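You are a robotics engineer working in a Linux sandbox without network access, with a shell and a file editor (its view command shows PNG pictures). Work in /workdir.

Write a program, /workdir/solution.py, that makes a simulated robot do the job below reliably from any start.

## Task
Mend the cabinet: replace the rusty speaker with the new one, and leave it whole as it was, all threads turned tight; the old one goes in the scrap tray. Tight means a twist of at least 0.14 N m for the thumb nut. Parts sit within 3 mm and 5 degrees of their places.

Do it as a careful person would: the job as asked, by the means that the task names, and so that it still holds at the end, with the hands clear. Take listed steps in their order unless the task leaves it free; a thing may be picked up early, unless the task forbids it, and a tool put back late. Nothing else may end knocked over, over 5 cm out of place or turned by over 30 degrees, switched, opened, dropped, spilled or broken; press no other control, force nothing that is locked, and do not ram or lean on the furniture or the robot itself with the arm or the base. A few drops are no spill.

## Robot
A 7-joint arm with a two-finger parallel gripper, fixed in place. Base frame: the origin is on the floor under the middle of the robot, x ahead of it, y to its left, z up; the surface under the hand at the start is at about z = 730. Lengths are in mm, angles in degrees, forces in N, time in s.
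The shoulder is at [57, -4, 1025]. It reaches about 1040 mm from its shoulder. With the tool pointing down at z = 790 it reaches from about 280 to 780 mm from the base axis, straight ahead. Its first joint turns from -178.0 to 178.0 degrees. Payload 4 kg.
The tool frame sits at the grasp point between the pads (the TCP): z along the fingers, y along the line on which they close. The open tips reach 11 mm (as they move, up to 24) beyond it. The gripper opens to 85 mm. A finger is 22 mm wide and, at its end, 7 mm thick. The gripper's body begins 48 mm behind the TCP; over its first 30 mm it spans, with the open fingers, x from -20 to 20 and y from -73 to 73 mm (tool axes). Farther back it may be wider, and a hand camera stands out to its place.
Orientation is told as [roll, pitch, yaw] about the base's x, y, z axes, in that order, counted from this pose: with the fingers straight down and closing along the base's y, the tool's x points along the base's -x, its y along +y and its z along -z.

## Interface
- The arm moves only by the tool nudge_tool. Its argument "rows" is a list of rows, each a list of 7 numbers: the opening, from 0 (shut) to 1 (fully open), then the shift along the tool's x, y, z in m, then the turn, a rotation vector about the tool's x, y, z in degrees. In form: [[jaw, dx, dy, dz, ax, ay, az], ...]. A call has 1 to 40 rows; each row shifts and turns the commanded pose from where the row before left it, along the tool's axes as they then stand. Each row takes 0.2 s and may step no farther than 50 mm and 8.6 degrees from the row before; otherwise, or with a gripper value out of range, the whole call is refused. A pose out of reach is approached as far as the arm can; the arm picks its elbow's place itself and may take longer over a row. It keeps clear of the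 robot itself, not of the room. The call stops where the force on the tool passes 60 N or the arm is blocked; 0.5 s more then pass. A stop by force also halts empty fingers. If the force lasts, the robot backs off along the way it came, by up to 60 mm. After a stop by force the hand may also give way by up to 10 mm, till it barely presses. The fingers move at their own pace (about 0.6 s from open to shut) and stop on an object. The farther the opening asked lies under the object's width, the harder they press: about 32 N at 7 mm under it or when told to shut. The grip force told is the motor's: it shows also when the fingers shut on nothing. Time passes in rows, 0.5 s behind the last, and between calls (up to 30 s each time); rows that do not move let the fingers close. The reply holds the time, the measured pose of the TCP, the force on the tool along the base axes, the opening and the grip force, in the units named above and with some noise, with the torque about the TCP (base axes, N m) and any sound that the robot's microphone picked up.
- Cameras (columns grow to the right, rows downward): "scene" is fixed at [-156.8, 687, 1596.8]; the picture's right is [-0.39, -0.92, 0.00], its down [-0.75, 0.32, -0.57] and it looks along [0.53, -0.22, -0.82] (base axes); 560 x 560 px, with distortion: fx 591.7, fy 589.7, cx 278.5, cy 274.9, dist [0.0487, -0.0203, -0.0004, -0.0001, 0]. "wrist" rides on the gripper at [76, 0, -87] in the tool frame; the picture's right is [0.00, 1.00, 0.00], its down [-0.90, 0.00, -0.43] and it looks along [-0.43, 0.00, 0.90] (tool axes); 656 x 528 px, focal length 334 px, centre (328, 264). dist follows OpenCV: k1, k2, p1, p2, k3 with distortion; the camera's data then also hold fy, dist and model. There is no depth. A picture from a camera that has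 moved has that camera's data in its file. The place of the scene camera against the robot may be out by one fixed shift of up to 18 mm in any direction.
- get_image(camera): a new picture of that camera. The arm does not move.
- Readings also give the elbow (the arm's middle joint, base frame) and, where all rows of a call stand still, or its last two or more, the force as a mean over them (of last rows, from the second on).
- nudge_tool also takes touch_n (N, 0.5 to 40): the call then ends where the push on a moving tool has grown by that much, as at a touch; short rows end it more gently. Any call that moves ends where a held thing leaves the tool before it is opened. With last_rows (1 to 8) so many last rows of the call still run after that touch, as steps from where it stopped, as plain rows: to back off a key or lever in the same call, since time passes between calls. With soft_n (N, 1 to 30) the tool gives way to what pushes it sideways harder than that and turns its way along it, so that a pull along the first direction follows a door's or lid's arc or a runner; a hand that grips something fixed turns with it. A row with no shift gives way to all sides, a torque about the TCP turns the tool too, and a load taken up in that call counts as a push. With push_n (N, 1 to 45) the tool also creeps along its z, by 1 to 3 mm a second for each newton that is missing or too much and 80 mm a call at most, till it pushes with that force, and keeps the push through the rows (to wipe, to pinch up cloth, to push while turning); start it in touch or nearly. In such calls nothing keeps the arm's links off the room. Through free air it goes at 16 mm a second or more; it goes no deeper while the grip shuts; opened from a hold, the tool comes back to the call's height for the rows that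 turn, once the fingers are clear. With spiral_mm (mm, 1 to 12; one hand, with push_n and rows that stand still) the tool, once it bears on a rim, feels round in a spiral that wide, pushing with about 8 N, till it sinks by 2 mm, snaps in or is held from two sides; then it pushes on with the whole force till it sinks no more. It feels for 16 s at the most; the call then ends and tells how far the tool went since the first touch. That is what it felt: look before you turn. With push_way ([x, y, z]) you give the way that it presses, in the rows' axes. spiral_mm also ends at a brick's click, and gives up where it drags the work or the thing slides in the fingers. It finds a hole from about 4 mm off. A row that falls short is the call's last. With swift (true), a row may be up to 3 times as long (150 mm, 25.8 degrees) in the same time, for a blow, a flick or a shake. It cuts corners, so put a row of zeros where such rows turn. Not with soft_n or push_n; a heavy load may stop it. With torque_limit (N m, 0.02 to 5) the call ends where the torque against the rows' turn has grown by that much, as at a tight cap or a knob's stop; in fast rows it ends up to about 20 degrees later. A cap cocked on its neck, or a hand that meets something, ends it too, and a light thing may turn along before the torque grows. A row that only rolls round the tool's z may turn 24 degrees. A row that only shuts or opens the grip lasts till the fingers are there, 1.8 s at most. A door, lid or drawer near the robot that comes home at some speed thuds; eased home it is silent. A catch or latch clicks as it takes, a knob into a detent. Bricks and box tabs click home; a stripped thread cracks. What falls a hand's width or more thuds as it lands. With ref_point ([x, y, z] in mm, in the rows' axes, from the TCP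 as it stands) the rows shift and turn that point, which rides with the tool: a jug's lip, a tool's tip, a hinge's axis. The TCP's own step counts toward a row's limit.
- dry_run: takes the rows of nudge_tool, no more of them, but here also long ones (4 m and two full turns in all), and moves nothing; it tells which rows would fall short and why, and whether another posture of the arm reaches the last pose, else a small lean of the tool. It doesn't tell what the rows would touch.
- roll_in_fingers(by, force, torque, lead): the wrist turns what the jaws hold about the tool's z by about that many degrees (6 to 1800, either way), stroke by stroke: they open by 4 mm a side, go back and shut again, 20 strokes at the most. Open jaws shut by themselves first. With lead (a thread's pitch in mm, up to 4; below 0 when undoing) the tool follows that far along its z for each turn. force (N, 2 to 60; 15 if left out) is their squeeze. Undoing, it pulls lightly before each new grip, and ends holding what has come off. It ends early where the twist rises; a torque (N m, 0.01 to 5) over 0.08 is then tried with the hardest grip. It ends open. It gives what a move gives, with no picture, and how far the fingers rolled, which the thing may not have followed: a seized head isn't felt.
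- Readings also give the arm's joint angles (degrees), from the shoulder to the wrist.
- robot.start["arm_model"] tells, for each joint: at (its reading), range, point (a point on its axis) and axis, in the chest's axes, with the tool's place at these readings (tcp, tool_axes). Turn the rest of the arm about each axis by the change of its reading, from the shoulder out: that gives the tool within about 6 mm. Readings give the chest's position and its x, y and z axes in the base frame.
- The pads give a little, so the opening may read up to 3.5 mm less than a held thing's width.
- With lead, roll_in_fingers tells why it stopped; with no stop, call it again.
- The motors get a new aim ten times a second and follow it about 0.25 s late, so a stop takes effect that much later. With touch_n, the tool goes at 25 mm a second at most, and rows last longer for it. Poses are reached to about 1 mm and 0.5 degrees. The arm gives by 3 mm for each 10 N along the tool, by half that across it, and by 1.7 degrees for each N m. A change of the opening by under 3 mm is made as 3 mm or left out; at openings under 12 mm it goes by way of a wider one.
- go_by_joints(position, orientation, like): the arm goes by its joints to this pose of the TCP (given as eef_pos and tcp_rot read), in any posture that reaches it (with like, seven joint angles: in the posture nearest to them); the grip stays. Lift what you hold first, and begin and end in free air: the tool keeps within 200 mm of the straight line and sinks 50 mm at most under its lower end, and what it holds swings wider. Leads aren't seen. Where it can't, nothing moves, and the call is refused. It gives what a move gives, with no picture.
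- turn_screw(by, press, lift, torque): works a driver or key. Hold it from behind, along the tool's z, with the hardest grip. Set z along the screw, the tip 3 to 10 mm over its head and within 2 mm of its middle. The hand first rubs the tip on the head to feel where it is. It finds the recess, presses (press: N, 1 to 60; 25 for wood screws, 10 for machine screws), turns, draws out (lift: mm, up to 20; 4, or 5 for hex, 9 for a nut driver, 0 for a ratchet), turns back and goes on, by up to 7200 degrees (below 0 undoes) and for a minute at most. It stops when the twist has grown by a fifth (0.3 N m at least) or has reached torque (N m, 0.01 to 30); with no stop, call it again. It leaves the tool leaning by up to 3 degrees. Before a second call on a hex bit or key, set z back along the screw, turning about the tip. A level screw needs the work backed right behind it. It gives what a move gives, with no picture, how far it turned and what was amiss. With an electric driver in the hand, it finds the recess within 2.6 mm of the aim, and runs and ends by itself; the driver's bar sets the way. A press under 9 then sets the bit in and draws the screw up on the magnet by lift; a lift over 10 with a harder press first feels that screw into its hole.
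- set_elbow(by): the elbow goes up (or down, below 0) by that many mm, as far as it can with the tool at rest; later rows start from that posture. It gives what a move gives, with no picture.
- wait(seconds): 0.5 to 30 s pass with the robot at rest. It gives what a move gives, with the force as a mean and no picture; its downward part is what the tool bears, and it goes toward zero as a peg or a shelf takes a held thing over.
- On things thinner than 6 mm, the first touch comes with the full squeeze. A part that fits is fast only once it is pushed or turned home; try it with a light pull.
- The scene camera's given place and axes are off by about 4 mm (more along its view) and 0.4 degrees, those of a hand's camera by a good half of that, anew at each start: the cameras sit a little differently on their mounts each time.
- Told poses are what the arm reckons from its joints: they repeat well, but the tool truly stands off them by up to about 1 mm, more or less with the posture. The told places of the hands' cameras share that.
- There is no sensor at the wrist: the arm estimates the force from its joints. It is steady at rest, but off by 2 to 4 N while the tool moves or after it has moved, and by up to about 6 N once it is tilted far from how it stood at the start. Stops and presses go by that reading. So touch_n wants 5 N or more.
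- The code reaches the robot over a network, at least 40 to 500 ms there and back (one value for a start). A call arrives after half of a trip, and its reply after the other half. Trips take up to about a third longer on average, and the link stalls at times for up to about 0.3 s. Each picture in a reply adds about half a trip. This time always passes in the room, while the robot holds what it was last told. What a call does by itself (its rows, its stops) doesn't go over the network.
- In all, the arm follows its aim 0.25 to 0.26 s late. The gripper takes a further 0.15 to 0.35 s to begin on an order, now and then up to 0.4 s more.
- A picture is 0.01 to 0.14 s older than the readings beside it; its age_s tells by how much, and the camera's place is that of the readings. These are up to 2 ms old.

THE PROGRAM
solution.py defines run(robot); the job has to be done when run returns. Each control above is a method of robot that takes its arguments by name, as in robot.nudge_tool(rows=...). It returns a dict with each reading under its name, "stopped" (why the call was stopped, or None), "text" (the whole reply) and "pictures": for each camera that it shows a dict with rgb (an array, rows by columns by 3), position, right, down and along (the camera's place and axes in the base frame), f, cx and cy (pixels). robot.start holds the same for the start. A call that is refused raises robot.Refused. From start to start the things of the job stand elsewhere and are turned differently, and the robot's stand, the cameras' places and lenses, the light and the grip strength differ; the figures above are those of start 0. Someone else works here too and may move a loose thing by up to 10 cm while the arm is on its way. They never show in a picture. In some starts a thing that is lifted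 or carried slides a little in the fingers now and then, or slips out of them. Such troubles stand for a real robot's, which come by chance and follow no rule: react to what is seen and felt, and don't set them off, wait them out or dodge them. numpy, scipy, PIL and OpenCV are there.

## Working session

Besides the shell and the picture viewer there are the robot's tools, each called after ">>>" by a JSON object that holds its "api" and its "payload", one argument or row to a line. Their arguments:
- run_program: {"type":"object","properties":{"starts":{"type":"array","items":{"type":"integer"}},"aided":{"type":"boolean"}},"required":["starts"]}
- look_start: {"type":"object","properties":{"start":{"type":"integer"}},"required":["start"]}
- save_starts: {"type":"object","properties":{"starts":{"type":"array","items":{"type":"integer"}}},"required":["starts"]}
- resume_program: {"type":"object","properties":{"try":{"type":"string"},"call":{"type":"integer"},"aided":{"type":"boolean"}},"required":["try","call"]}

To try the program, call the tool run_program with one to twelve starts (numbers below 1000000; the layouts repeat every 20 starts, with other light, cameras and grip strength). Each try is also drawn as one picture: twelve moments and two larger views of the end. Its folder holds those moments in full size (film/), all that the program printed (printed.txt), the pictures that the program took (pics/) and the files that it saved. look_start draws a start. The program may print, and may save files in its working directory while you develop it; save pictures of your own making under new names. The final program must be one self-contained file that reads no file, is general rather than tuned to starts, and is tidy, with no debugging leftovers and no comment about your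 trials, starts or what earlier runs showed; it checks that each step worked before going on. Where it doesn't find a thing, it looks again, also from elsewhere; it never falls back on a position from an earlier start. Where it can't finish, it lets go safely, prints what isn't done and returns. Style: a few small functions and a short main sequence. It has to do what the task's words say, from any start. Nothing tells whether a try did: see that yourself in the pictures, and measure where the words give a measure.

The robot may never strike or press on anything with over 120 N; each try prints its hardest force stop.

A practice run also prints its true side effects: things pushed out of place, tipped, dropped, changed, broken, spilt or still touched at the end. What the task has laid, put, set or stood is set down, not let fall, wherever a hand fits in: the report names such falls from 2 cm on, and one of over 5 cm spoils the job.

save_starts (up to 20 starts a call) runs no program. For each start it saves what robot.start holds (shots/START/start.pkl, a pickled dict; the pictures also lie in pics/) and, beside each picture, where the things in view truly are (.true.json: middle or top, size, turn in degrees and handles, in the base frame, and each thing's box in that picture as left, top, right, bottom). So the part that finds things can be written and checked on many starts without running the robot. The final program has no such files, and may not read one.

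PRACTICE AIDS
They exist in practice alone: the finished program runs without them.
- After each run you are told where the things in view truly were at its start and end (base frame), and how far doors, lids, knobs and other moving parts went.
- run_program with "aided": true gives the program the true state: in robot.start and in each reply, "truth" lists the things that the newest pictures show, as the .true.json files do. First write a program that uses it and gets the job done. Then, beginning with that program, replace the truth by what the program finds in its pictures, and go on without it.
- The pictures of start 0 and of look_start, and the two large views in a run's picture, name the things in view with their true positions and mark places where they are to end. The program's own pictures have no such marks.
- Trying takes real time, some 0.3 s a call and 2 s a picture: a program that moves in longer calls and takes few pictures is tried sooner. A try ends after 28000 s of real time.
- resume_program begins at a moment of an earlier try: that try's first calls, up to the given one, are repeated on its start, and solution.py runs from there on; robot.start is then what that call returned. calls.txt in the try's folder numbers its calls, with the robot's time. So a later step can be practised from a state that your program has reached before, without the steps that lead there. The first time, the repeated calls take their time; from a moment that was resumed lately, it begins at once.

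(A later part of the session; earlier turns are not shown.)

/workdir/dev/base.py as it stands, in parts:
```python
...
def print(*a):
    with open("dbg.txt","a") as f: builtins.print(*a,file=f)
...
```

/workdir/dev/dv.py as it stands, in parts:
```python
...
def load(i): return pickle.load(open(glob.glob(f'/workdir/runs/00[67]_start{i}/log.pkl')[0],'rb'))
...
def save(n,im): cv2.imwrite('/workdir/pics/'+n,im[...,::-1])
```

View /workdir/pics/a.png

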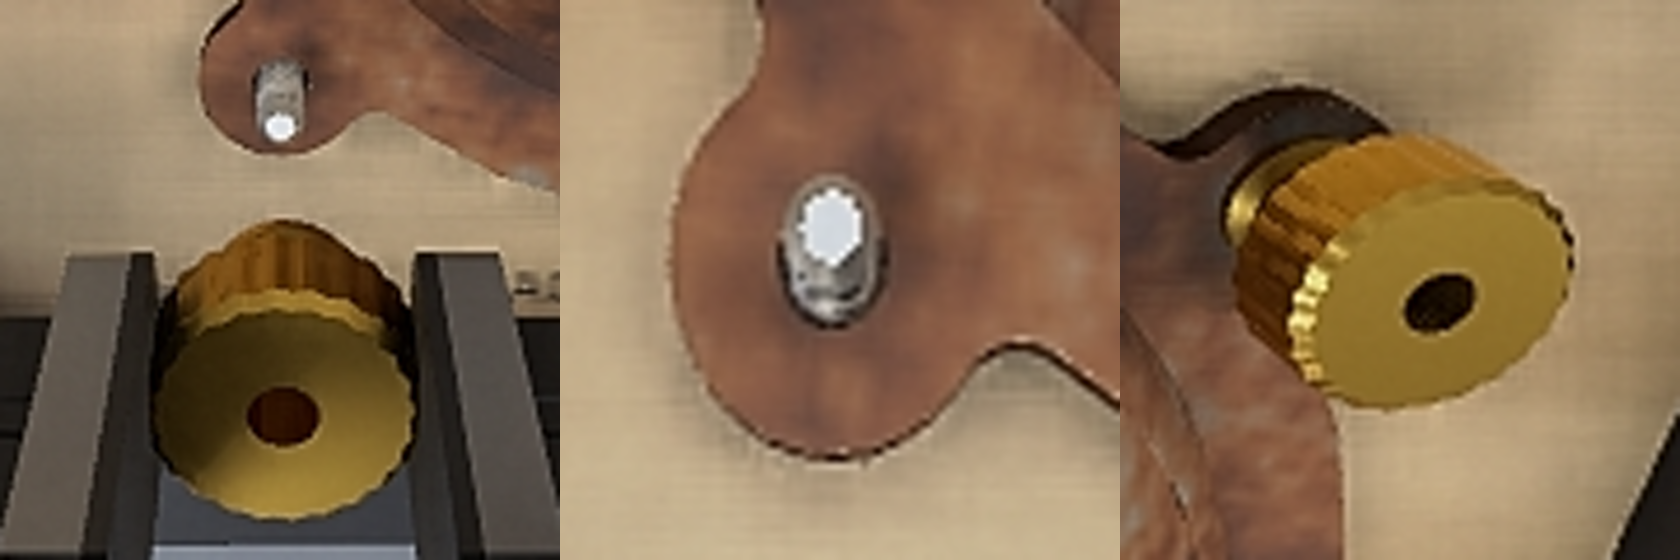

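```bash
cd /workdir; ls; ls dev runs; cat dev/vis.py; cat dev/base.py; cat dev/dv.py
```

```text
dev
pics
runs
shots
solution.py
start0
dev:
base.py
dv.py
mont.py
t1.py
t2.py
t2b.py
t3.py
vis.py

runs:
002_start1
003_start0
004_start0
005_start0
006_start0
006_start1
006_start2
006_start3
006_start4
006_start5
006_start6
006_start7
006_start8
006_start9
007_start10
007_start11
007_start12
007_start13
007_start14
007_start15
007_start16
007_start17
007_start18
007_start19
008_start0
009_start0
010_start0
011_start0
import cv2
import numpy as np
from scipy.optimize import least_squares
from scipy.spatial.transform import Rotation

def turn(*rotvec):
    return Rotation.from_rotvec(rotvec, degrees=True).as_matrix()

def frame(pose):
    return turn(pose[4], pose[5], 0) @ turn(0, 0, pose[3])

def arc(x, y, z, radius, first=0, last=360, count=24):
    a = np.radians(first + (np.arange(count) + 0.5) * (last - first) / count)
    c, s, o = np.cos(a), np.sin(a), np.zeros(count)
    return np.column_stack([x + radius * c, y + radius * s, z + o, -s, c, o])

def line(a, b, count=40):
    way = np.subtract(b, a) / np.linalg.norm(np.subtract(b, a))
    return np.column_stack([np.linspace(a, b, count), np.tile(way, (count, 1))])

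class View:
    def __init__(self, pic, opening=85, mount=np.zeros(6)):
        self.pic, self.opening, self.mount = pic, opening, mount
        self.rgb = cv2.GaussianBlur(pic['rgb'].astype(np.float32), (0, 0), 0.7)
        self.told = np.column_stack([pic['right'], pic['down'], pic['along']])

    def project(self, points, mount=None):
        mount = self.mount if mount is None else mount
        p = ((points - self.pic['position']) @ self.told - mount[:3]) @ turn(*mount[3:])
        xy = p[..., :2] / np.maximum(p[..., 2:], 1)
        return xy * [self.pic['f'], self.pic.get('fy', self.pic['f'])] + [self.pic['cx'], self.pic['cy']]

    def shows(self, uv):
        u, v = uv[..., 0], uv[..., 1]
        h, w = self.rgb.shape[:2]
        free = (v < 296) | ((abs(u - w / 2) < 1.3 * self.opening) & (v < 480))
        return (u > 3) & (u < w - 4) & (v > 3) & (v < h - 4) & free

    def sample(self, uv):
        return cv2.remap(self.rgb, uv.astype(np.float32), None, cv2.INTER_LINEAR, borderMode=cv2.BORDER_REPLICATE)

def placed(model, pose):
    R = frame(pose)
    return model[:, :3] @ R.T + pose[:3], model[:, 3:] @ R.T

def match(view, model, pose, reach):
    points, ways = placed(model, pose)
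    uv = view.project(points)
    t = view.project(points + 0.1 * ways) - uv
    normal = t[:, ::-1] * [1, -1] / np.linalg.norm(t, axis=1, keepdims=True)
    steps = np.arange(-reach - 1, reach + 1.1, 0.5)
    profile = view.sample(uv[:, None] + steps[:, None] * normal[:, None])
    slope = np.linalg.norm(profile[:, 2:] - profile[:, :-2], axis=2)
    a, b, c = slope[:, :-2], slope[:, 1:-1], slope[:, 2:]
    worth = b * ((b >= a) & (b > c)) * np.exp(-0.5 * (steps[2:-2] / reach) ** 2)
    k = np.arange(len(uv)), worth.argmax(1)
    shift = steps[2:-2][k[1]] + 0.25 * (a[k] - c[k]) / np.minimum(a[k] - 2 * b[k] + c[k], -1e-6)
    shown = view.shows(uv)
    good = shown & (worth[k] > 0) & (b[k] > 6)
    return model[good], (uv + shift[:, None] * normal)[good], normal[good], shown.sum()

def misfit(view, matched, pose, mount=None):
    model, seen, normal, _ = matched
    return ((view.project(placed(model, pose)[0], mount) - seen) * normal).sum(1)
import numpy as np, cv2, time, pickle
import builtins
def print(*a):
    with open("dbg.txt","a") as f: builtins.print(*a,file=f)
from scipy.spatial.transform import Rotation as Rot
DOWN = np.diag([-1.0, 1.0, -1.0])
def rot_of(rpy): return Rot.from_euler('xyz', rpy, degrees=True).as_matrix() @ DOWN
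def upright(yaw): return rot_of([0,0,yaw])
class Arm:
    def __init__(s, robot):
        s.robot=robot; s.jaw=1.0; s.note(robot.start); s.jaw=min(1,robot.start['grip_width']/85)
    def note(s,r):
        s.r=r; s.p=np.array(r['eef_pos'],float); s.R=rot_of(r['tcp_rot']); return r
    def rows(s,p,R,step,turn=8.0):
        d=np.array(p,float)-s.p; w=Rot.from_matrix(s.R.T@R).as_rotvec(degrees=True)
        n=int(max(1,np.ceil(np.linalg.norm(d)/step),np.ceil(np.linalg.norm(w)/turn)))
        out=[];Rk=s.R
        for k in range(n):
            out.append([s.jaw,*(Rk.T@d/n/1000),*(w/n)]); Rk=Rk@Rot.from_rotvec(w/n,degrees=True).as_matrix()
        return [[float(v) for v in r] for r in out]
    def move(s,p,R=None,step=40,**kw):
        R=s.R if R is None else R
        rows=s.rows(p,R,step)
        for i in range(0,len(rows),40):
            r=s.note(s.robot.nudge_tool(rows=rows[i:i+40],**kw))
        print('move',np.round(p,1),'->',r['eef_pos'],r['tcp_rot'],'F',r['contact_force'],'w',r['grip_width'],'t',r['time_s'],r['stopped'],list(r.get('pictures',{})))
        return r
    def grip(s,mm):
        s.jaw=float(np.clip(mm/85,0,1)); r=s.note(s.robot.nudge_tool(rows=[[s.jaw,0,0,0,0,0,0]])); print('grip',mm,r['grip_width'],r['grasp_force'],r['eef_pos'],r['contact_force']); return r
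def thing(r,name): return [t for t in r['truth'] if t['name']==name and 'centre' in t]
T0=time.time()
def show(tag,r):
    extra=[l for l in r['text'].split('\n') if not l.startswith(('time_s','eef_pos','tcp_rot','contact_force','ft_torque','grip_width','grasp_force','joint angles','elbow','chest','joints allow'))]
    nuts=[(t['centre'],t['yaw'],t['tilt']) for t in r.get('truth',[]) if t['name']=='thumb nut']
    print(f"[{time.time()-T0:5.0f}] {tag} t={r['time_s']} p={r['eef_pos']} r={r['tcp_rot']} F={r['contact_force']} M={r['ft_torque']} w={r['grip_width']} g={r['grasp_force']} j={r['joint angles']}",extra)
def at(p,z): return np.array([p[0],p[1],z],float)
class Arm2(Arm):
    def __init__(s,robot):
        Arm.__init__(s,robot); s.sync(); s.log=[]
    def sync(s): s.ap=s.p.copy(); s.aR=s.R.copy()
    def go(s,tag,rows,**kw):
        r=s.note(s.robot.nudge_tool(rows=[[float(v) for v in x] for x in rows],**kw))
        for x in rows:
            s.ap=s.ap+s.aR@np.array(x[1:4])*1000; s.aR=s.aR@Rot.from_rotvec(x[4:7],degrees=True).as_matrix()
        s.jaw=rows[-1][0]
        if r['stopped'] or 'push_n' in kw: s.sync()
        if tag: show(tag,r)
        return r
    def move(s,p,R=None,step=40,tag='move',**kw):
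        R=s.aR if R is None else R
        mp,mR=s.p,s.R; s.p,s.R=s.ap,s.aR; rows=s.rows(p,R,step); s.p,s.R=mp,mR
        r=s.go(tag,rows,**kw)
        if not kw:
            s.ap=s.ap+.3*(s.p-s.ap); s.aR=s.aR@Rot.from_rotvec(.3*Rot.from_matrix(s.aR.T@s.R).as_rotvec()).as_matrix()
        return r
    def settle(s,p,R,tol=.35,n=6):
        for k in range(n):
            s.move(p,R,tag=None)
            if np.linalg.norm((s.p-p)[:2])<tol: break
        print('settle',k+1,np.round(s.p-p,2))
    def pic(s,tag,cam='wrist'):
        r=s.robot.get_image(camera=cam); s.log.append(dict(tag=tag,pic=r['pictures'][cam],truth=r.get('truth'),p=s.p,R=s.R,w=s.r['grip_width'],j=s.r['joint angles']))
        pickle.dump(s.log,open('log.pkl','wb')); print('pic',tag,[(t['centre'],t['yaw'],t['tilt']) for t in r.get('truth',[]) if t['name']=='thumb nut'][:1])
import numpy as np, cv2, pickle, glob
def load(i): return pickle.load(open(glob.glob(f'/workdir/runs/00[67]_start{i}/log.pkl')[0],'rb'))
def th(e,n): return [t for t in e['truth'] if t['name']==n and 'centre' in t]
def top(pic,c,z,half,ppm,yaw=0):
    g=(np.arange(int(2*half*ppm))+.5)/ppm-half; X,Y=np.meshgrid(g,-g); a=np.radians(yaw)
    P=np.stack([c[0]+X*np.cos(a)-Y*np.sin(a),c[1]+X*np.sin(a)+Y*np.cos(a),np.full_like(X,z)],-1)-pic['position']
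    d=P@pic['along']; u=P@pic['right']/d*pic['f']+pic['cx']; v=P@pic['down']/d*pic['f']+pic['cy']
    return cv2.remap(pic['rgb'],u.astype('f4'),v.astype('f4'),cv2.INTER_CUBIC)
def save(n,im): cv2.imwrite('/workdir/pics/'+n,im[...,::-1])
```

```bash
cd /workdir; cat dev/t1.py; echo ------; cat dev/t2b.py; echo ------; cat dev/t3.py; echo -----; cat solution.py | tail -120; nproc; free -g
```

```text
from dv import *; from vis import *
np.set_printoptions(precision=2,suppress=True,linewidth=200)
def exact(c):
    u=(c[0]+c[1])/2**.5; v=(c[1]-c[0])/2**.5; u=round((u-34.1)/50)*50+34.1; v=round(v/50)*50
    return np.array([(u-v)/2**.5,(u+v)/2**.5])
CORN=[(60,60),(-60,60),(-60,-60),(60,-60)]
nuts=np.vstack([arc(x,y,23,r,count=n) for x,y in CORN for r,n in ((10.7,32),(2.5,16))])
def calib(i):
    L=load(i); c=exact(th(L[2],'rusty speaker')[0]['centre']); V=[View(L[k]['pic'],L[k]['w']) for k in (2,3,4,5)]
    x=np.r_[c,-45,np.zeros(6)]; P=lambda x:np.array([x[0],x[1],755,x[2],0,0])
    for reach in (10,8,5,3,2,2):
        for v in V: v.mount=x[3:]
        M=[match(v,nuts if reach<6 else nuts[np.tile(np.arange(48)<32,4)],P(x),reach) for v in V]
        f=lambda x:np.r_[np.concatenate([misfit(v,m,P(x),x[3:]) for v,m in zip(V,M)]),x[3:6]/5,x[6:]/.6]
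        s=least_squares(f,x,loss='cauchy',f_scale=reach/4); x=s.x
    for v in V: v.mount=x[3:]
    return L,V,P(x),x,c,s
if __name__=='__main__':
  for i in range(20):
    L,V,p,x,c,s=calib(i)
    # wall edge offsets
    out=[]
    for v in V[:3]:
        for ax,sg,h in ((0,1,105),(0,-1,105),(1,1,95),(1,-1,95)):
            cam=(v.pic['position']-p[:3])@frame(p)
            if cam[ax]*sg>h-10: continue
            a=np.zeros(3); a[ax]=sg*h; b=a.copy(); a[1-ax]=-70; b[1-ax]=70
            m=match(v,line(a,b),p,5)
            if len(m[0])<10: continue
            g=lambda d:np.median(misfit(v,(m[0]+np.eye(6)[ax]*sg*d,*m[1:]),p))
            out.append((ax,h+g(0)/(g(0)-g(1))))
    print(i,x[:2]-c,x[2:],'rms',np.median(abs(s.fun)).round(2),np.array([o[1] for o in out if o[0]==0]),np.array([o[1] for o in out if o[0]==1]))
------
from t1 import *
def walls(view,p,hx=108,hy=98,zt=24,z0=0):
    cam=(view.pic['position']-p[:3])@frame(p); out=[]
    for ax,h,o in ((0,hx,hy),(1,hy,hx)):
        for sg in (1,-1):
            a=np.zeros(3); a[ax]=sg*h; a[2]=zt if cam[ax]*sg>h else z0; b=a.copy(); a[1-ax]=-(o-22); b[1-ax]=o-22
            out.append(line(a,b))
    return np.vstack(out)
def calib2(i):
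    L,V,p,x,c,s=calib(i); P=lambda x:np.array([x[0],x[1],755,x[2],0,0])
    N=np.vstack([arc(x,y,22.8,r,count=n) for x,y in CORN for r,n in ((10.1,32),(2.55,16))])
    for reach in (3,2,2):
        for v in V: v.mount=x[3:]
        M=[match(v,np.vstack([N,walls(v,P(x))]),P(x),reach) for v in V]
        x=least_squares(lambda x:np.r_[np.concatenate([misfit(v,m,P(x),x[3:]) for v,m in zip(V,M)]),x[3:6]/5,x[6:]/.6],x,loss='cauchy',f_scale=.4).x
    return L,x
------
from t1 import *
from t2b import *
def spk(g):
    out=[]
    for k,(x,y) in enumerate(CORN):
        a=45+90*k
        out+=[arc(0,0,4,g[0],a+12,a+78,20),arc(x,y,4,g[1],a-95,a+95,16),arc(x,y,4,g[2],count=12)]
    return np.vstack(out+[arc(0,0,4,g[3],count=60),arc(0,0,g[6],g[4],count=40),arc(0,0,g[6],g[5],count=40)])
G=[]
for i in range(20):
    L,x=calib2(i); mount=x[3:]
    for k in (7,8):
        if k==8 and i in (0,7): continue
        v=View(L[k]['pic'],85,mount); n=th(L[k],'new speaker')[0]
        y=np.r_[n['centre'][:2],n['yaw'],80,10,3,68,26,19,58]; P=lambda y:np.array([y[0],y[1],739,y[2],0,0])
        for reach in (5,3,2,2):
            m0=spk(y[3:]); m=match(v,m0,P(y),reach); idx=[np.flatnonzero((m0==r).all(1))[0] for r in m[0]]
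            s=least_squares(lambda y:misfit(v,(spk(y[3:])[idx],*m[1:]),P(y)),y,loss='cauchy',f_scale=reach/5); y=s.x
        if i<6: print(i,y[:2]-n['centre'][:2],round(y[2]-n['yaw'],2),y[3:],np.median(abs(s.fun)).round(2),len(idx),m[3])
        G.append(y[3:])
print(np.median(G,0),np.std(G,0))
-----
import numpy as np, cv2, time, pickle
import builtins
def print(*a):
    with open("dbg.txt","a") as f: builtins.print(*a,file=f)
from scipy.spatial.transform import Rotation as Rot
DOWN = np.diag([-1.0, 1.0, -1.0])
def rot_of(rpy): return Rot.from_euler('xyz', rpy, degrees=True).as_matrix() @ DOWN
def upright(yaw): return rot_of([0,0,yaw])
class Arm:
    def __init__(s, robot):
        s.robot=robot; s.jaw=1.0; s.note(robot.start); s.jaw=min(1,robot.start['grip_width']/85)
    def note(s,r):
        s.r=r; s.p=np.array(r['eef_pos'],float); s.R=rot_of(r['tcp_rot']); return r
    def rows(s,p,R,step,turn=8.0):
        d=np.array(p,float)-s.p; w=Rot.from_matrix(s.R.T@R).as_rotvec(degrees=True)
        n=int(max(1,np.ceil(np.linalg.norm(d)/step),np.ceil(np.linalg.norm(w)/turn)))
        out=[];Rk=s.R
        for k in range(n):
            out.append([s.jaw,*(Rk.T@d/n/1000),*(w/n)]); Rk=Rk@Rot.from_rotvec(w/n,degrees=True).as_matrix()
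        return [[float(v) for v in r] for r in out]
    def move(s,p,R=None,step=40,**kw):
        R=s.R if R is None else R
        rows=s.rows(p,R,step)
        for i in range(0,len(rows),40):
            r=s.note(s.robot.nudge_tool(rows=rows[i:i+40],**kw))
        print('move',np.round(p,1),'->',r['eef_pos'],r['tcp_rot'],'F',r['contact_force'],'w',r['grip_width'],'t',r['time_s'],r['stopped'],list(r.get('pictures',{})))
        return r
    def grip(s,mm):
        s.jaw=float(np.clip(mm/85,0,1)); r=s.note(s.robot.nudge_tool(rows=[[s.jaw,0,0,0,0,0,0]])); print('grip',mm,r['grip_width'],r['grasp_force'],r['eef_pos'],r['contact_force']); return r
def thing(r,name): return [t for t in r['truth'] if t['name']==name and 'centre' in t]
T0=time.time()
def show(tag,r):
    extra=[l for l in r['text'].split('\n') if not l.startswith(('time_s','eef_pos','tcp_rot','contact_force','ft_torque','grip_width','grasp_force','joint angles','elbow','chest','joints allow'))]
    nuts=[(t['centre'],t['yaw'],t['tilt']) for t in r.get('truth',[]) if t['name']=='thumb nut']
    print(f"[{time.time()-T0:5.0f}] {tag} t={r['time_s']} p={r['eef_pos']} r={r['tcp_rot']} F={r['contact_force']} M={r['ft_torque']} w={r['grip_width']} g={r['grasp_force']} j={r['joint angles']}",extra)
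def at(p,z): return np.array([p[0],p[1],z],float)
class Arm2(Arm):
    def __init__(s,robot):
        Arm.__init__(s,robot); s.sync(); s.log=[]
    def sync(s): s.ap=s.p.copy(); s.aR=s.R.copy()
    def go(s,tag,rows,**kw):
        r=s.note(s.robot.nudge_tool(rows=[[float(v) for v in x] for x in rows],**kw))
        for x in rows:
            s.ap=s.ap+s.aR@np.array(x[1:4])*1000; s.aR=s.aR@Rot.from_rotvec(x[4:7],degrees=True).as_matrix()
        s.jaw=rows[-1][0]
        if r['stopped'] or 'push_n' in kw: s.sync()
        if tag: show(tag,r)
        return r
    def move(s,p,R=None,step=40,tag='move',**kw):
        R=s.aR if R is None else R
        mp,mR=s.p,s.R; s.p,s.R=s.ap,s.aR; rows=s.rows(p,R,step); s.p,s.R=mp,mR
        r=s.go(tag,rows,**kw)
        if not kw:
            s.ap=s.ap+.3*(s.p-s.ap); s.aR=s.aR@Rot.from_rotvec(.3*Rot.from_matrix(s.aR.T@s.R).as_rotvec()).as_matrix()
        return r
    def settle(s,p,R,tol=.35,n=6):
        for k in range(n):
            s.move(p,R,tag=None)
            if np.linalg.norm((s.p-p)[:2])<tol: break
        print('settle',k+1,np.round(s.p-p,2))
    def pic(s,tag,cam='wrist'):
        r=s.robot.get_image(camera=cam); s.log.append(dict(tag=tag,pic=r['pictures'][cam],truth=r.get('truth'),p=s.p,R=s.R,w=s.r['grip_width'],j=s.r['joint angles']))
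        pickle.dump(s.log,open('log.pkl','wb')); print('pic',tag,[(t['centre'],t['yaw'],t['tilt']) for t in r.get('truth',[]) if t['name']=='thumb nut'][:1])
def run(robot):
    a=Arm2(robot); a.jaw=op=32/85; shut=15/85
    p=at(a.p,791); R=upright(-135)
    a.move(p,R); a.pic('start')
    def roll(by,tq,f=15):
        r=a.note(robot.roll_in_fingers(by=by,lead=0.8*np.sign(by),force=f,torque=tq)); show(f'roll {by} {tq}',r); a.sync(); a.jaw=op; a.pic('rolled'); a.move(p,R,tag=None)
    roll(90,0.25); roll(90,0.35)
    roll(-90,1.0,30)
    roll(180,0.1); roll(90,0.15); roll(90,0.2); roll(90,0.3)
    a.go('shut',[[shut,0,0,0,0,0,0]])
    for k in range(4): a.go('twist',[[shut,0,0,0,0,0,1.5],[shut,0,0,0,0,0,0],[shut,0,0,0,0,0,0]]); a.pic('tw')
    a.go('twist',[[shut,0,0,0,0,0,24]]*2); a.pic('tw')
    a.go('open',[[op,0,0,0,0,0,0]]); a.move(p,R,tag=None)
    roll(90,0.6); roll(90,1.2)
2
               total        used        free      shared  buff/cache   available
Mem:               3           0           3           0           0           3
Swap:              0           0           0
```

```bash
cd /workdir/dev; cat > s1.py <<'E'
from dv import *
ims=[]
for i in (0,3,9,17):
    L=load(i); ims.append(L[0]['pic']['rgb']); print(i,L[0]['p'],[ (t['name'],t.get('centre')) for t in L[0]['truth'] if t['name'] in('new speaker','rusty speaker','scrap tray')])
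save('m.png',np.vstack([np.hstack(ims[:2]),np.hstack(ims[2:])]))
E
python3 s1.py; cat ../shots/0/pics/000_scene.true.json | head -c 3000
```

```text
0 [ 350.   476.7 1059.9] [('new speaker', [122.0, 547.0, 768.0]), ('rusty speaker', [378.0, 448.0, 784.0]), ('scrap tray', None), ('scrap tray', [556.0, 263.0, 751.0])]
3 [ 409.   530.1 1060.5] [('new speaker', [197.0, 619.0, 768.0]), ('rusty speaker', [448.0, 519.0, 784.0]), ('scrap tray', None), ('scrap tray', [626.0, 334.0, 751.0])]
9 [ 419.6  406.  1059.7] [('new speaker', [264.0, 512.0, 768.0]), ('rusty speaker', [448.0, 378.0, 784.0]), ('scrap tray', None), ('scrap tray', [626.0, 192.0, 751.0])]
17 [ 408.2  529.8 1060. ] [('new speaker', [235.0, 742.0, 768.0]), ('rusty speaker', [448.0, 519.0, 784.0]), ('scrap tray', None), ('scrap tray', [626.0, 334.0, 751.0])]
{"time_s": 0.0, "things": [{"name": "new speaker", "centre": [122.0, 547.0, 768.0], "size": [160.0, 160.0, 58.0], "yaw": 49.0, "tilt": 0, "foot_top_z": [739.0, 797.0], "handles": [[122.0, 547.0, 786.0]], "box": [229, 376, 344, 490]}, {"name": "thumb nut", "centre": [293.0, 448.0, 768.0], "size": [22.0, 22.0, 19.0], "yaw": -45.0, "tilt": 0, "foot_top_z": [759.0, 778.0], "box": [294, 299, 308, 314]}, {"name": "thumb nut", "centre": [378.0, 533.0, 768.0], "size": [22.0, 22.0, 19.0], "yaw": -45.0, "tilt": 0, "foot_top_z": [759.0, 778.0], "box": [226, 277, 240, 291]}, {"name": "thumb nut", "centre": [378.0, 363.0, 768.0], "size": [22.0, 22.0, 19.0], "yaw": -45.0, "tilt": 0, "foot_top_z": [759.0, 778.0], "box": [318, 245, 332, 260]}, {"name": "thumb nut", "centre": [462.0, 448.0, 768.0], "size": [22.0, 22.0, 19.0], "yaw": -45.0, "tilt": 0, "foot_top_z": [759.0, 778.0], "box": [255, 225, 267, 239]}, {"name": "rusty speaker", "centre": [378.0, 448.0, 784.0], "size": [160.0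, 160.0, 58.0], "yaw": -45.0, "tilt": 0, "foot_top_z": [755.0, 813.0], "handles": [[378.0, 448.0, 802.0]], "box": [228, 236, 331, 317]}, {"name": "scrap tray", "top": [556.0, 263.0, 743.0], "size": [196.0, 196.0], "yaw": 135.0}, {"name": "scrap tray", "centre": [556.0, 263.0, 751.0], "size": [205.0, 205.0, 24.0], "yaw": -45.0, "tilt": 0, "foot_top_z": [739.0, 763.0], "box": [264, 126, 396, 230]}]}
```

View /workdir/pics/m.png

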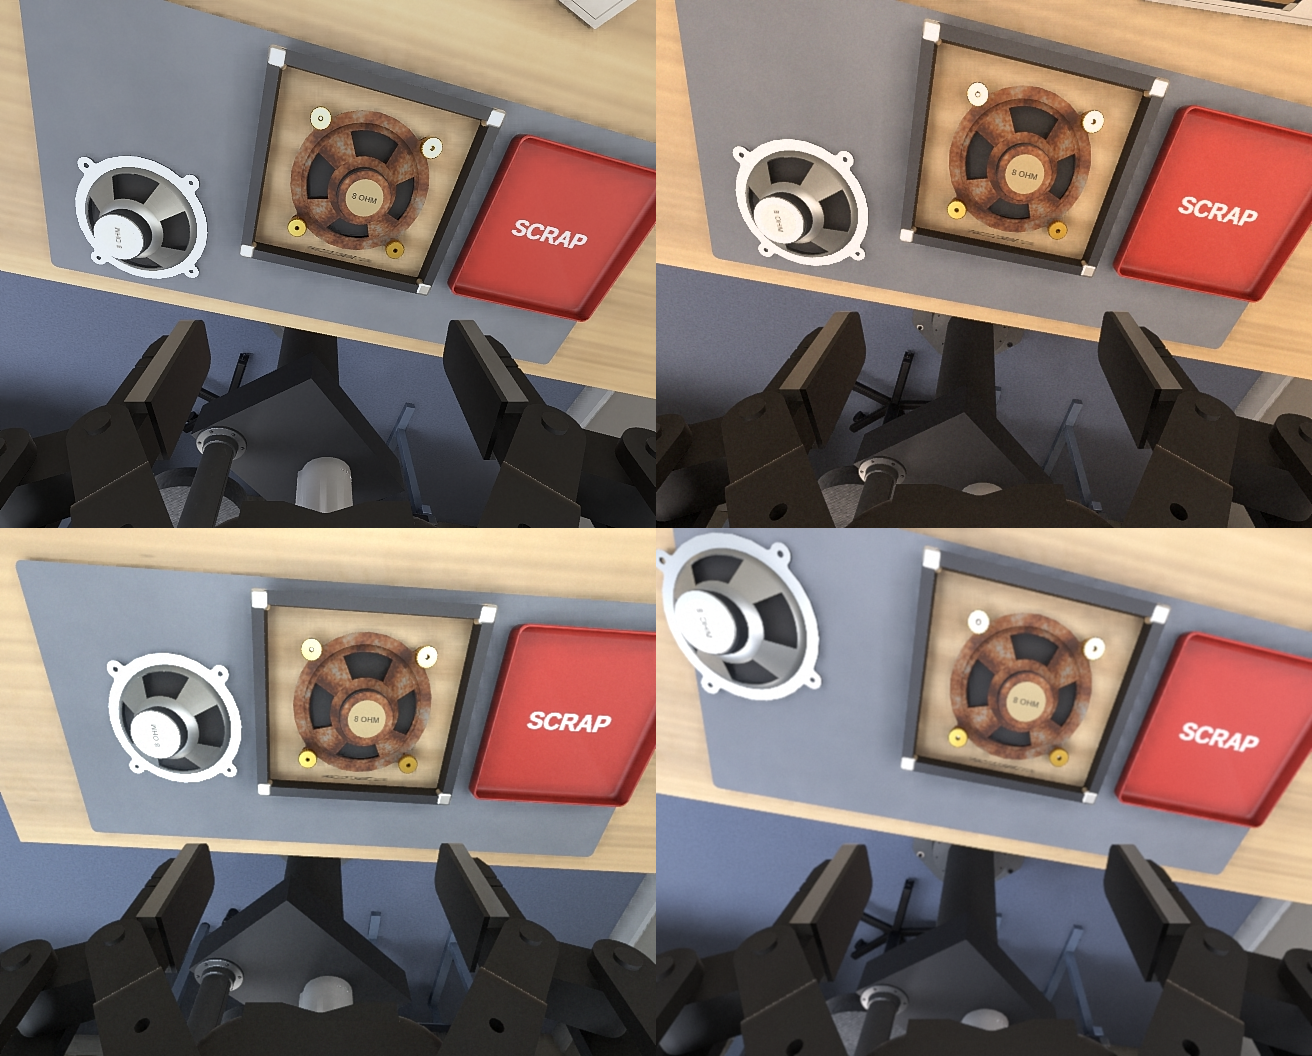

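View /workdir/start0/pics/000_scene.png

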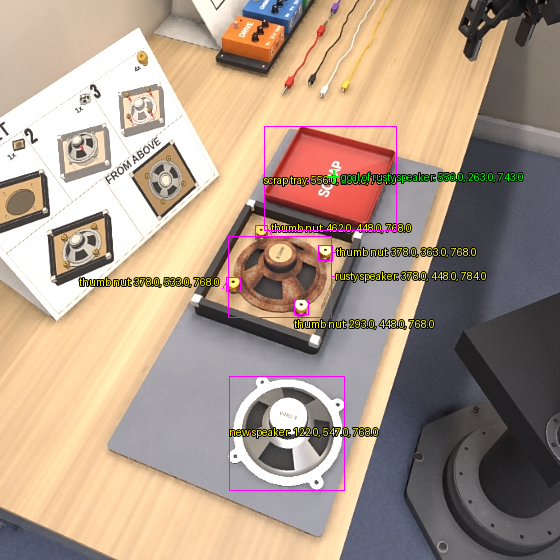

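```bash
cd /workdir/runs; ls 008_start0 010_start0; cut -c1-215 008_start0/dbg.txt | sed 's/ j=.*//' | head -90
```

```text
008_start0:
calls.txt
dbg.txt
film
film.png
log.pkl
pics
printed.txt
solution.py

010_start0:
calls.txt
dbg.txt
film
film.png
log.pkl
pics
printed.txt
solution.py
[  319] move t=135.3 p=[292.4, 448.6, 834.5] r=[0.0, -0.2, -59.9] F=[2.3, -0.1, 0.0] M=[0.25, 0.28, -0.26] w=22.0 g=24.9
[  323] move t=137.9 p=[292.9, 448.3, 834.4] r=[0.1, -0.1, -135.0] F=[2.8, 0.8, 1.9] M=[0.13, 0.37, -0.03] w=22.0 g=24.7
pic held [([294.0, 449.0, 812.0], -131.0, 0)]
[  326] move t=138.8 p=[309.9, 466.0, 824.2] r=[0.2, -0.2, -134.9] F=[0.6, -2.2, 1.1] M=[0.41, 0.15, 0.01] w=22.0 g=25.1
pic stud [([311.0, 466.0, 802.0], -131.0, 0)]
[  329] move t=139.7 p=[310.9, 465.9, 835.1] r=[0.2, 0.0, -135.0] F=[-0.3, -0.7, 2.6] M=[0.31, -0.03, -0.15] w=22.0 g=24.3
[  331] move t=141.0 p=[222.3, 377.3, 835.5] r=[0.1, 0.3, -134.9] F=[2.6, 0.1, 1.6] M=[0.15, 0.42, -0.06] w=22.0 g=24.9
[  332] move t=142.0 p=[221.6, 377.5, 779.3] r=[0.1, 0.2, -134.9] F=[1.5, -1.3, 1.2] M=[0.24, 0.29, 0.12] w=22.0 g=25.2
[  337] move t=144.2 p=[221.3, 377.9, 771.2] r=[0.1, 0.2, -134.9] F=[1.6, -1.1, 1.8] M=[0.42, 0.17, -0.11] w=22.0 g=24.8
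[  339] open t=145.3 p=[221.3, 377.9, 771.2] r=[0.1, 0.2, -134.9] F=[1.6, -1.0, 1.4] M=[0.42, 0.18, -0.11] w=32.0 g=0.0
[  340] move t=146.1 p=[222.6, 378.3, 809.9] r=[-0.2, -0.3, -134.9] F=[3.2, -2.8, 0.9] M=[0.51, 0.42, -0.18] w=32.0 g=0.0
pic parked [([222.0, 378.0, 748.0], -131.0, 0)]
settle 6 [ 0.46 -0.09 -0.1 ]
pic around [([222.0, 378.0, 748.0], -131.0, 0)]
[  350] shut t=152.3 p=[222.2, 377.6, 770.1] r=[0.0, 0.0, -135.1] F=[0.8, -1.1, 0.9] M=[0.35, 0.16, -0.16] w=22.0 g=25.0
[  352] move t=153.3 p=[222.5, 377.0, 835.1] r=[0.0, 0.1, -135.1] F=[0.4, -1.5, -0.4] M=[0.35, 0.11, -0.12] w=22.0 g=24.6
pic held [([223.0, 377.0, 813.0], -131.0, 0)]
[  360] move t=157.4 p=[292.7, 448.4, 835.0] r=[0.0, 0.1, -0.3] F=[0.8, -0.4, -0.2] M=[0.33, 0.19, -0.19] w=22.0 g=25.1
settle 1 [-0.15  0.    0.5 ]
[  368] touch off 0 t=160.9 p=[293.2, 448.5, 795.0] r=[0.0, 0.0, 0.1] F=[1.3, 0.1, 0.5] M=[0.37, 0.03, -0.05] w=22.0 g=24.6
settle 6 [ 0.25 -1.    0.3 ]
[  390] touch off 3 t=168.0 p=[292.9, 450.6, 800.8] r=[-0.1, 0.1, 0.0] F=[2.3, -3.1, 3.6] M=[0.01, 0.28, -0.27] w=22.0 g=24.7
settle 1 [0.05 0.   0.8 ]
[  399] touch off 2 t=171.1 p=[292.2, 452.5, 801.2] r=[0.0, -0.1, -0.1] F=[0.9, -0.9, 3.7] M=[0.25, 0.12, -0.15] w=22.0 g=24.5
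settle 6 [ 0.05 -0.3   0.1 ]
[  425] touch off 1.5 t=179.7 p=[293.0, 448.8, 795.0] r=[-0.1, -0.1, -0.1] F=[1.7, -0.3, 1.1] M=[0.04, 0.4, -0.06] w=22.0 g=24.4
settle 6 [0.05 0.5  0.1 ]
[  447] touch off 1 t=187.6 p=[293.1, 449.3, 799.7] r=[0.1, 0.1, 0.1] F=[2.2, -1.3, 2.3] M=[0.32, 0.3, 0.02] w=22.0 g=24.0
settle 5 [ 0.05 -0.3  -0.2 ]
[  462] touch off 0 t=194.1 p=[293.2, 448.4, 795.1] r=[-0.3, 0.2, 0.1] F=[2.0, -1.4, 3.3] M=[0.51, 0.22, -0.2] w=22.0 g=24.8
pic over [([292.0, 449.0, 779.0], 6.0, 0)]
```

```bash
cd /workdir/runs; sed 's/ j=\[[^]]*\]//' 010_start0/dbg.txt | cut -c1-260 | tail -45; cat 008_start0/solution.py 2>/dev/null | tail -40
```

```text
[   87] stroke t=226.0 p=[292.8, 444.6, 795.7] r=[0.1, -0.4, 80.8] F=[2.1, -2.9, 4.4] M=[0.53, -0.05, -0.18] w=21.2 g=24.2 []
[   89] pull t=226.8 p=[292.8, 444.6, 795.7] r=[0.2, -0.3, 81.0] F=[1.9, -0.7, -2.7] M=[0.6, 0.0, -0.2] w=21.2 g=23.6 []
[   92] back t=227.5 p=[292.9, 444.6, 795.7] r=[0.2, -0.3, 81.1] F=[0.1, -2.6, 2.8] M=[0.55, 0.01, -0.19] w=21.2 g=23.8 []
[  117] stroke t=238.8 p=[292.6, 444.7, 794.2] r=[-0.1, -0.2, 81.1] F=[2.1, 0.8, 2.6] M=[0.47, 0.32, -0.17] w=22.0 g=25.1 []
[  119] pull t=239.5 p=[292.6, 444.7, 794.3] r=[-0.1, -0.4, 81.0] F=[3.8, 3.2, -3.3] M=[0.42, 0.23, -0.04] w=22.0 g=25.8 []
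[  121] back t=240.3 p=[292.6, 444.7, 794.2] r=[0.0, -0.4, 81.0] F=[2.8, 1.8, 2.8] M=[0.37, 0.24, -0.04] w=22.0 g=24.9 []
[  146] stroke t=250.8 p=[292.7, 444.1, 792.9] r=[0.0, -0.3, 80.8] F=[2.8, -0.5, 0.4] M=[0.27, 0.26, -0.18] w=21.6 g=24.5 []
[  171] stroke t=261.2 p=[292.4, 444.8, 791.7] r=[0.1, -0.1, 80.9] F=[1.1, -2.2, 2.0] M=[0.38, -0.01, -0.14] w=21.6 g=24.4 []
[  198] stroke t=271.6 p=[292.5, 444.5, 789.8] r=[0.1, -0.3, 80.8] F=[1.6, -1.7, 1.3] M=[0.41, 0.34, -0.31] w=21.6 g=24.4 []
[  230] stroke t=282.1 p=[292.6, 444.3, 789.4] r=[0.1, -0.2, 81.1] F=[4.6, -0.7, 2.5] M=[0.12, 0.37, -0.07] w=21.6 g=25.0 []
[  269] stroke t=292.4 p=[292.7, 444.6, 788.2] r=[0.1, -0.3, 81.0] F=[1.2, -1.2, 3.7] M=[0.35, 0.48, -0.15] w=22.0 g=24.7 []
pic down [([293.0, 445.0, 769.0], 22.0, 0)]
[  281] open t=295.6 p=[292.4, 444.6, 788.6] r=[0.1, 0.2, -134.9] F=[2.2, -1.8, 3.2] M=[0.3, 0.5, -0.21] w=31.7 g=0.0 []
[  346] roll t=312.5 p=[292.4, 445.1, 789.7] r=[0.1, 0.1, 102.1] F=[1.2, -1.5, 1.2] M=[0.57, 0.19, -0.16] w=32.4 g=0.1 ['mean force: [1.17, -1.47, 1.28]', 'fingers rolled: 151.0', 'strokes: 3', 'stopped: the twist at the wrist rose to the torque asked for']
pic rolled [([293.0, 445.0, 768.0], -153.0, 0)]
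        Arm.__init__(s,robot); s.sync(); s.log=[]
    def sync(s): s.ap=s.p.copy(); s.aR=s.R.copy()
    def go(s,tag,rows,**kw):
        r=s.note(s.robot.nudge_tool(rows=[[float(v) for v in x] for x in rows],**kw))
        for x in rows:
            s.ap=s.ap+s.aR@np.array(x[1:4])*1000; s.aR=s.aR@Rot.from_rotvec(x[4:7],degrees=True).as_matrix()
        s.jaw=rows[-1][0]
        if r['stopped'] or 'push_n' in kw: s.sync()
        if tag: show(tag,r)
        return r
    def move(s,p,R=None,step=40,tag='move',**kw):
        R=s.aR if R is None else R
        mp,mR=s.p,s.R; s.p,s.R=s.ap,s.aR; rows=s.rows(p,R,step); s.p,s.R=mp,mR
        r=s.go(tag,rows,**kw)
        if not kw:
            s.ap=s.ap+.3*(s.p-s.ap); s.aR=s.aR@Rot.from_rotvec(.3*Rot.from_matrix(s.aR.T@s.R).as_rotvec()).as_matrix()
        return r
    def settle(s,p,R,tol=.35,n=6):
        for k in range(n):
            s.move(p,R,tag=None)
            if np.linalg.norm((s.p-p)[:2])<tol: break
        print('settle',k+1,np.round(s.p-p,2))
    def pic(s,tag,cam='wrist'):
        r=s.robot.get_image(camera=cam); s.log.append(dict(tag=tag,pic=r['pictures'][cam],truth=r.get('truth'),p=s.p,R=s.R,w=s.r['grip_width'],j=s.r['joint angles']))
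        pickle.dump(s.log,open('log.pkl','wb')); print('pic',tag,[(t['centre'],t['yaw'],t['tilt']) for t in r.get('truth',[]) if t['name']=='thumb nut'][:1])
def run(robot):
    a=Arm2(robot); a.jaw=shut=15/85; op=32/85
    c=np.array([377.6,448.3,0]); u=np.array([1,1,0])/2**.5; v=np.array([-1,1,0])/2**.5
    nut=c+[-84.85,0,0]; R=upright(-135)
    a.move(at(nut,835),upright(-60)); a.move(at(nut,835),R); a.pic('held')
    a.move(at(nut+25*u,825),R); a.pic('stud'); a.move(at(nut+25*u,835),R)
    spot=c-160*u+60*v
    a.move(at(spot,835),R); a.move(at(spot,780),R); a.move(at(spot,765),R,step=1.5,touch_n=5); z=a.p[2]
    a.go('open',[[op,0,0,0,0,0,0]]); a.move(at(spot,810),R); a.pic('parked')
    a.settle(at(spot,z-1),R); a.pic('around'); a.go('shut',[[shut,0,0,0,0,0,0]]); a.move(at(spot,835),R); a.pic('held')
    R=upright(0); a.move(at(nut,835),R)
    for off in (0,3,2,1.5,1,0):
        p=nut+[0,off,0]
        a.settle(at(p,z+29),R); a.move(at(p,z+18),R,step=1,touch_n=6,tag=f'touch off {off}'); a.move(at(p,z+29),R,tag=None)
    a.pic('over')
```

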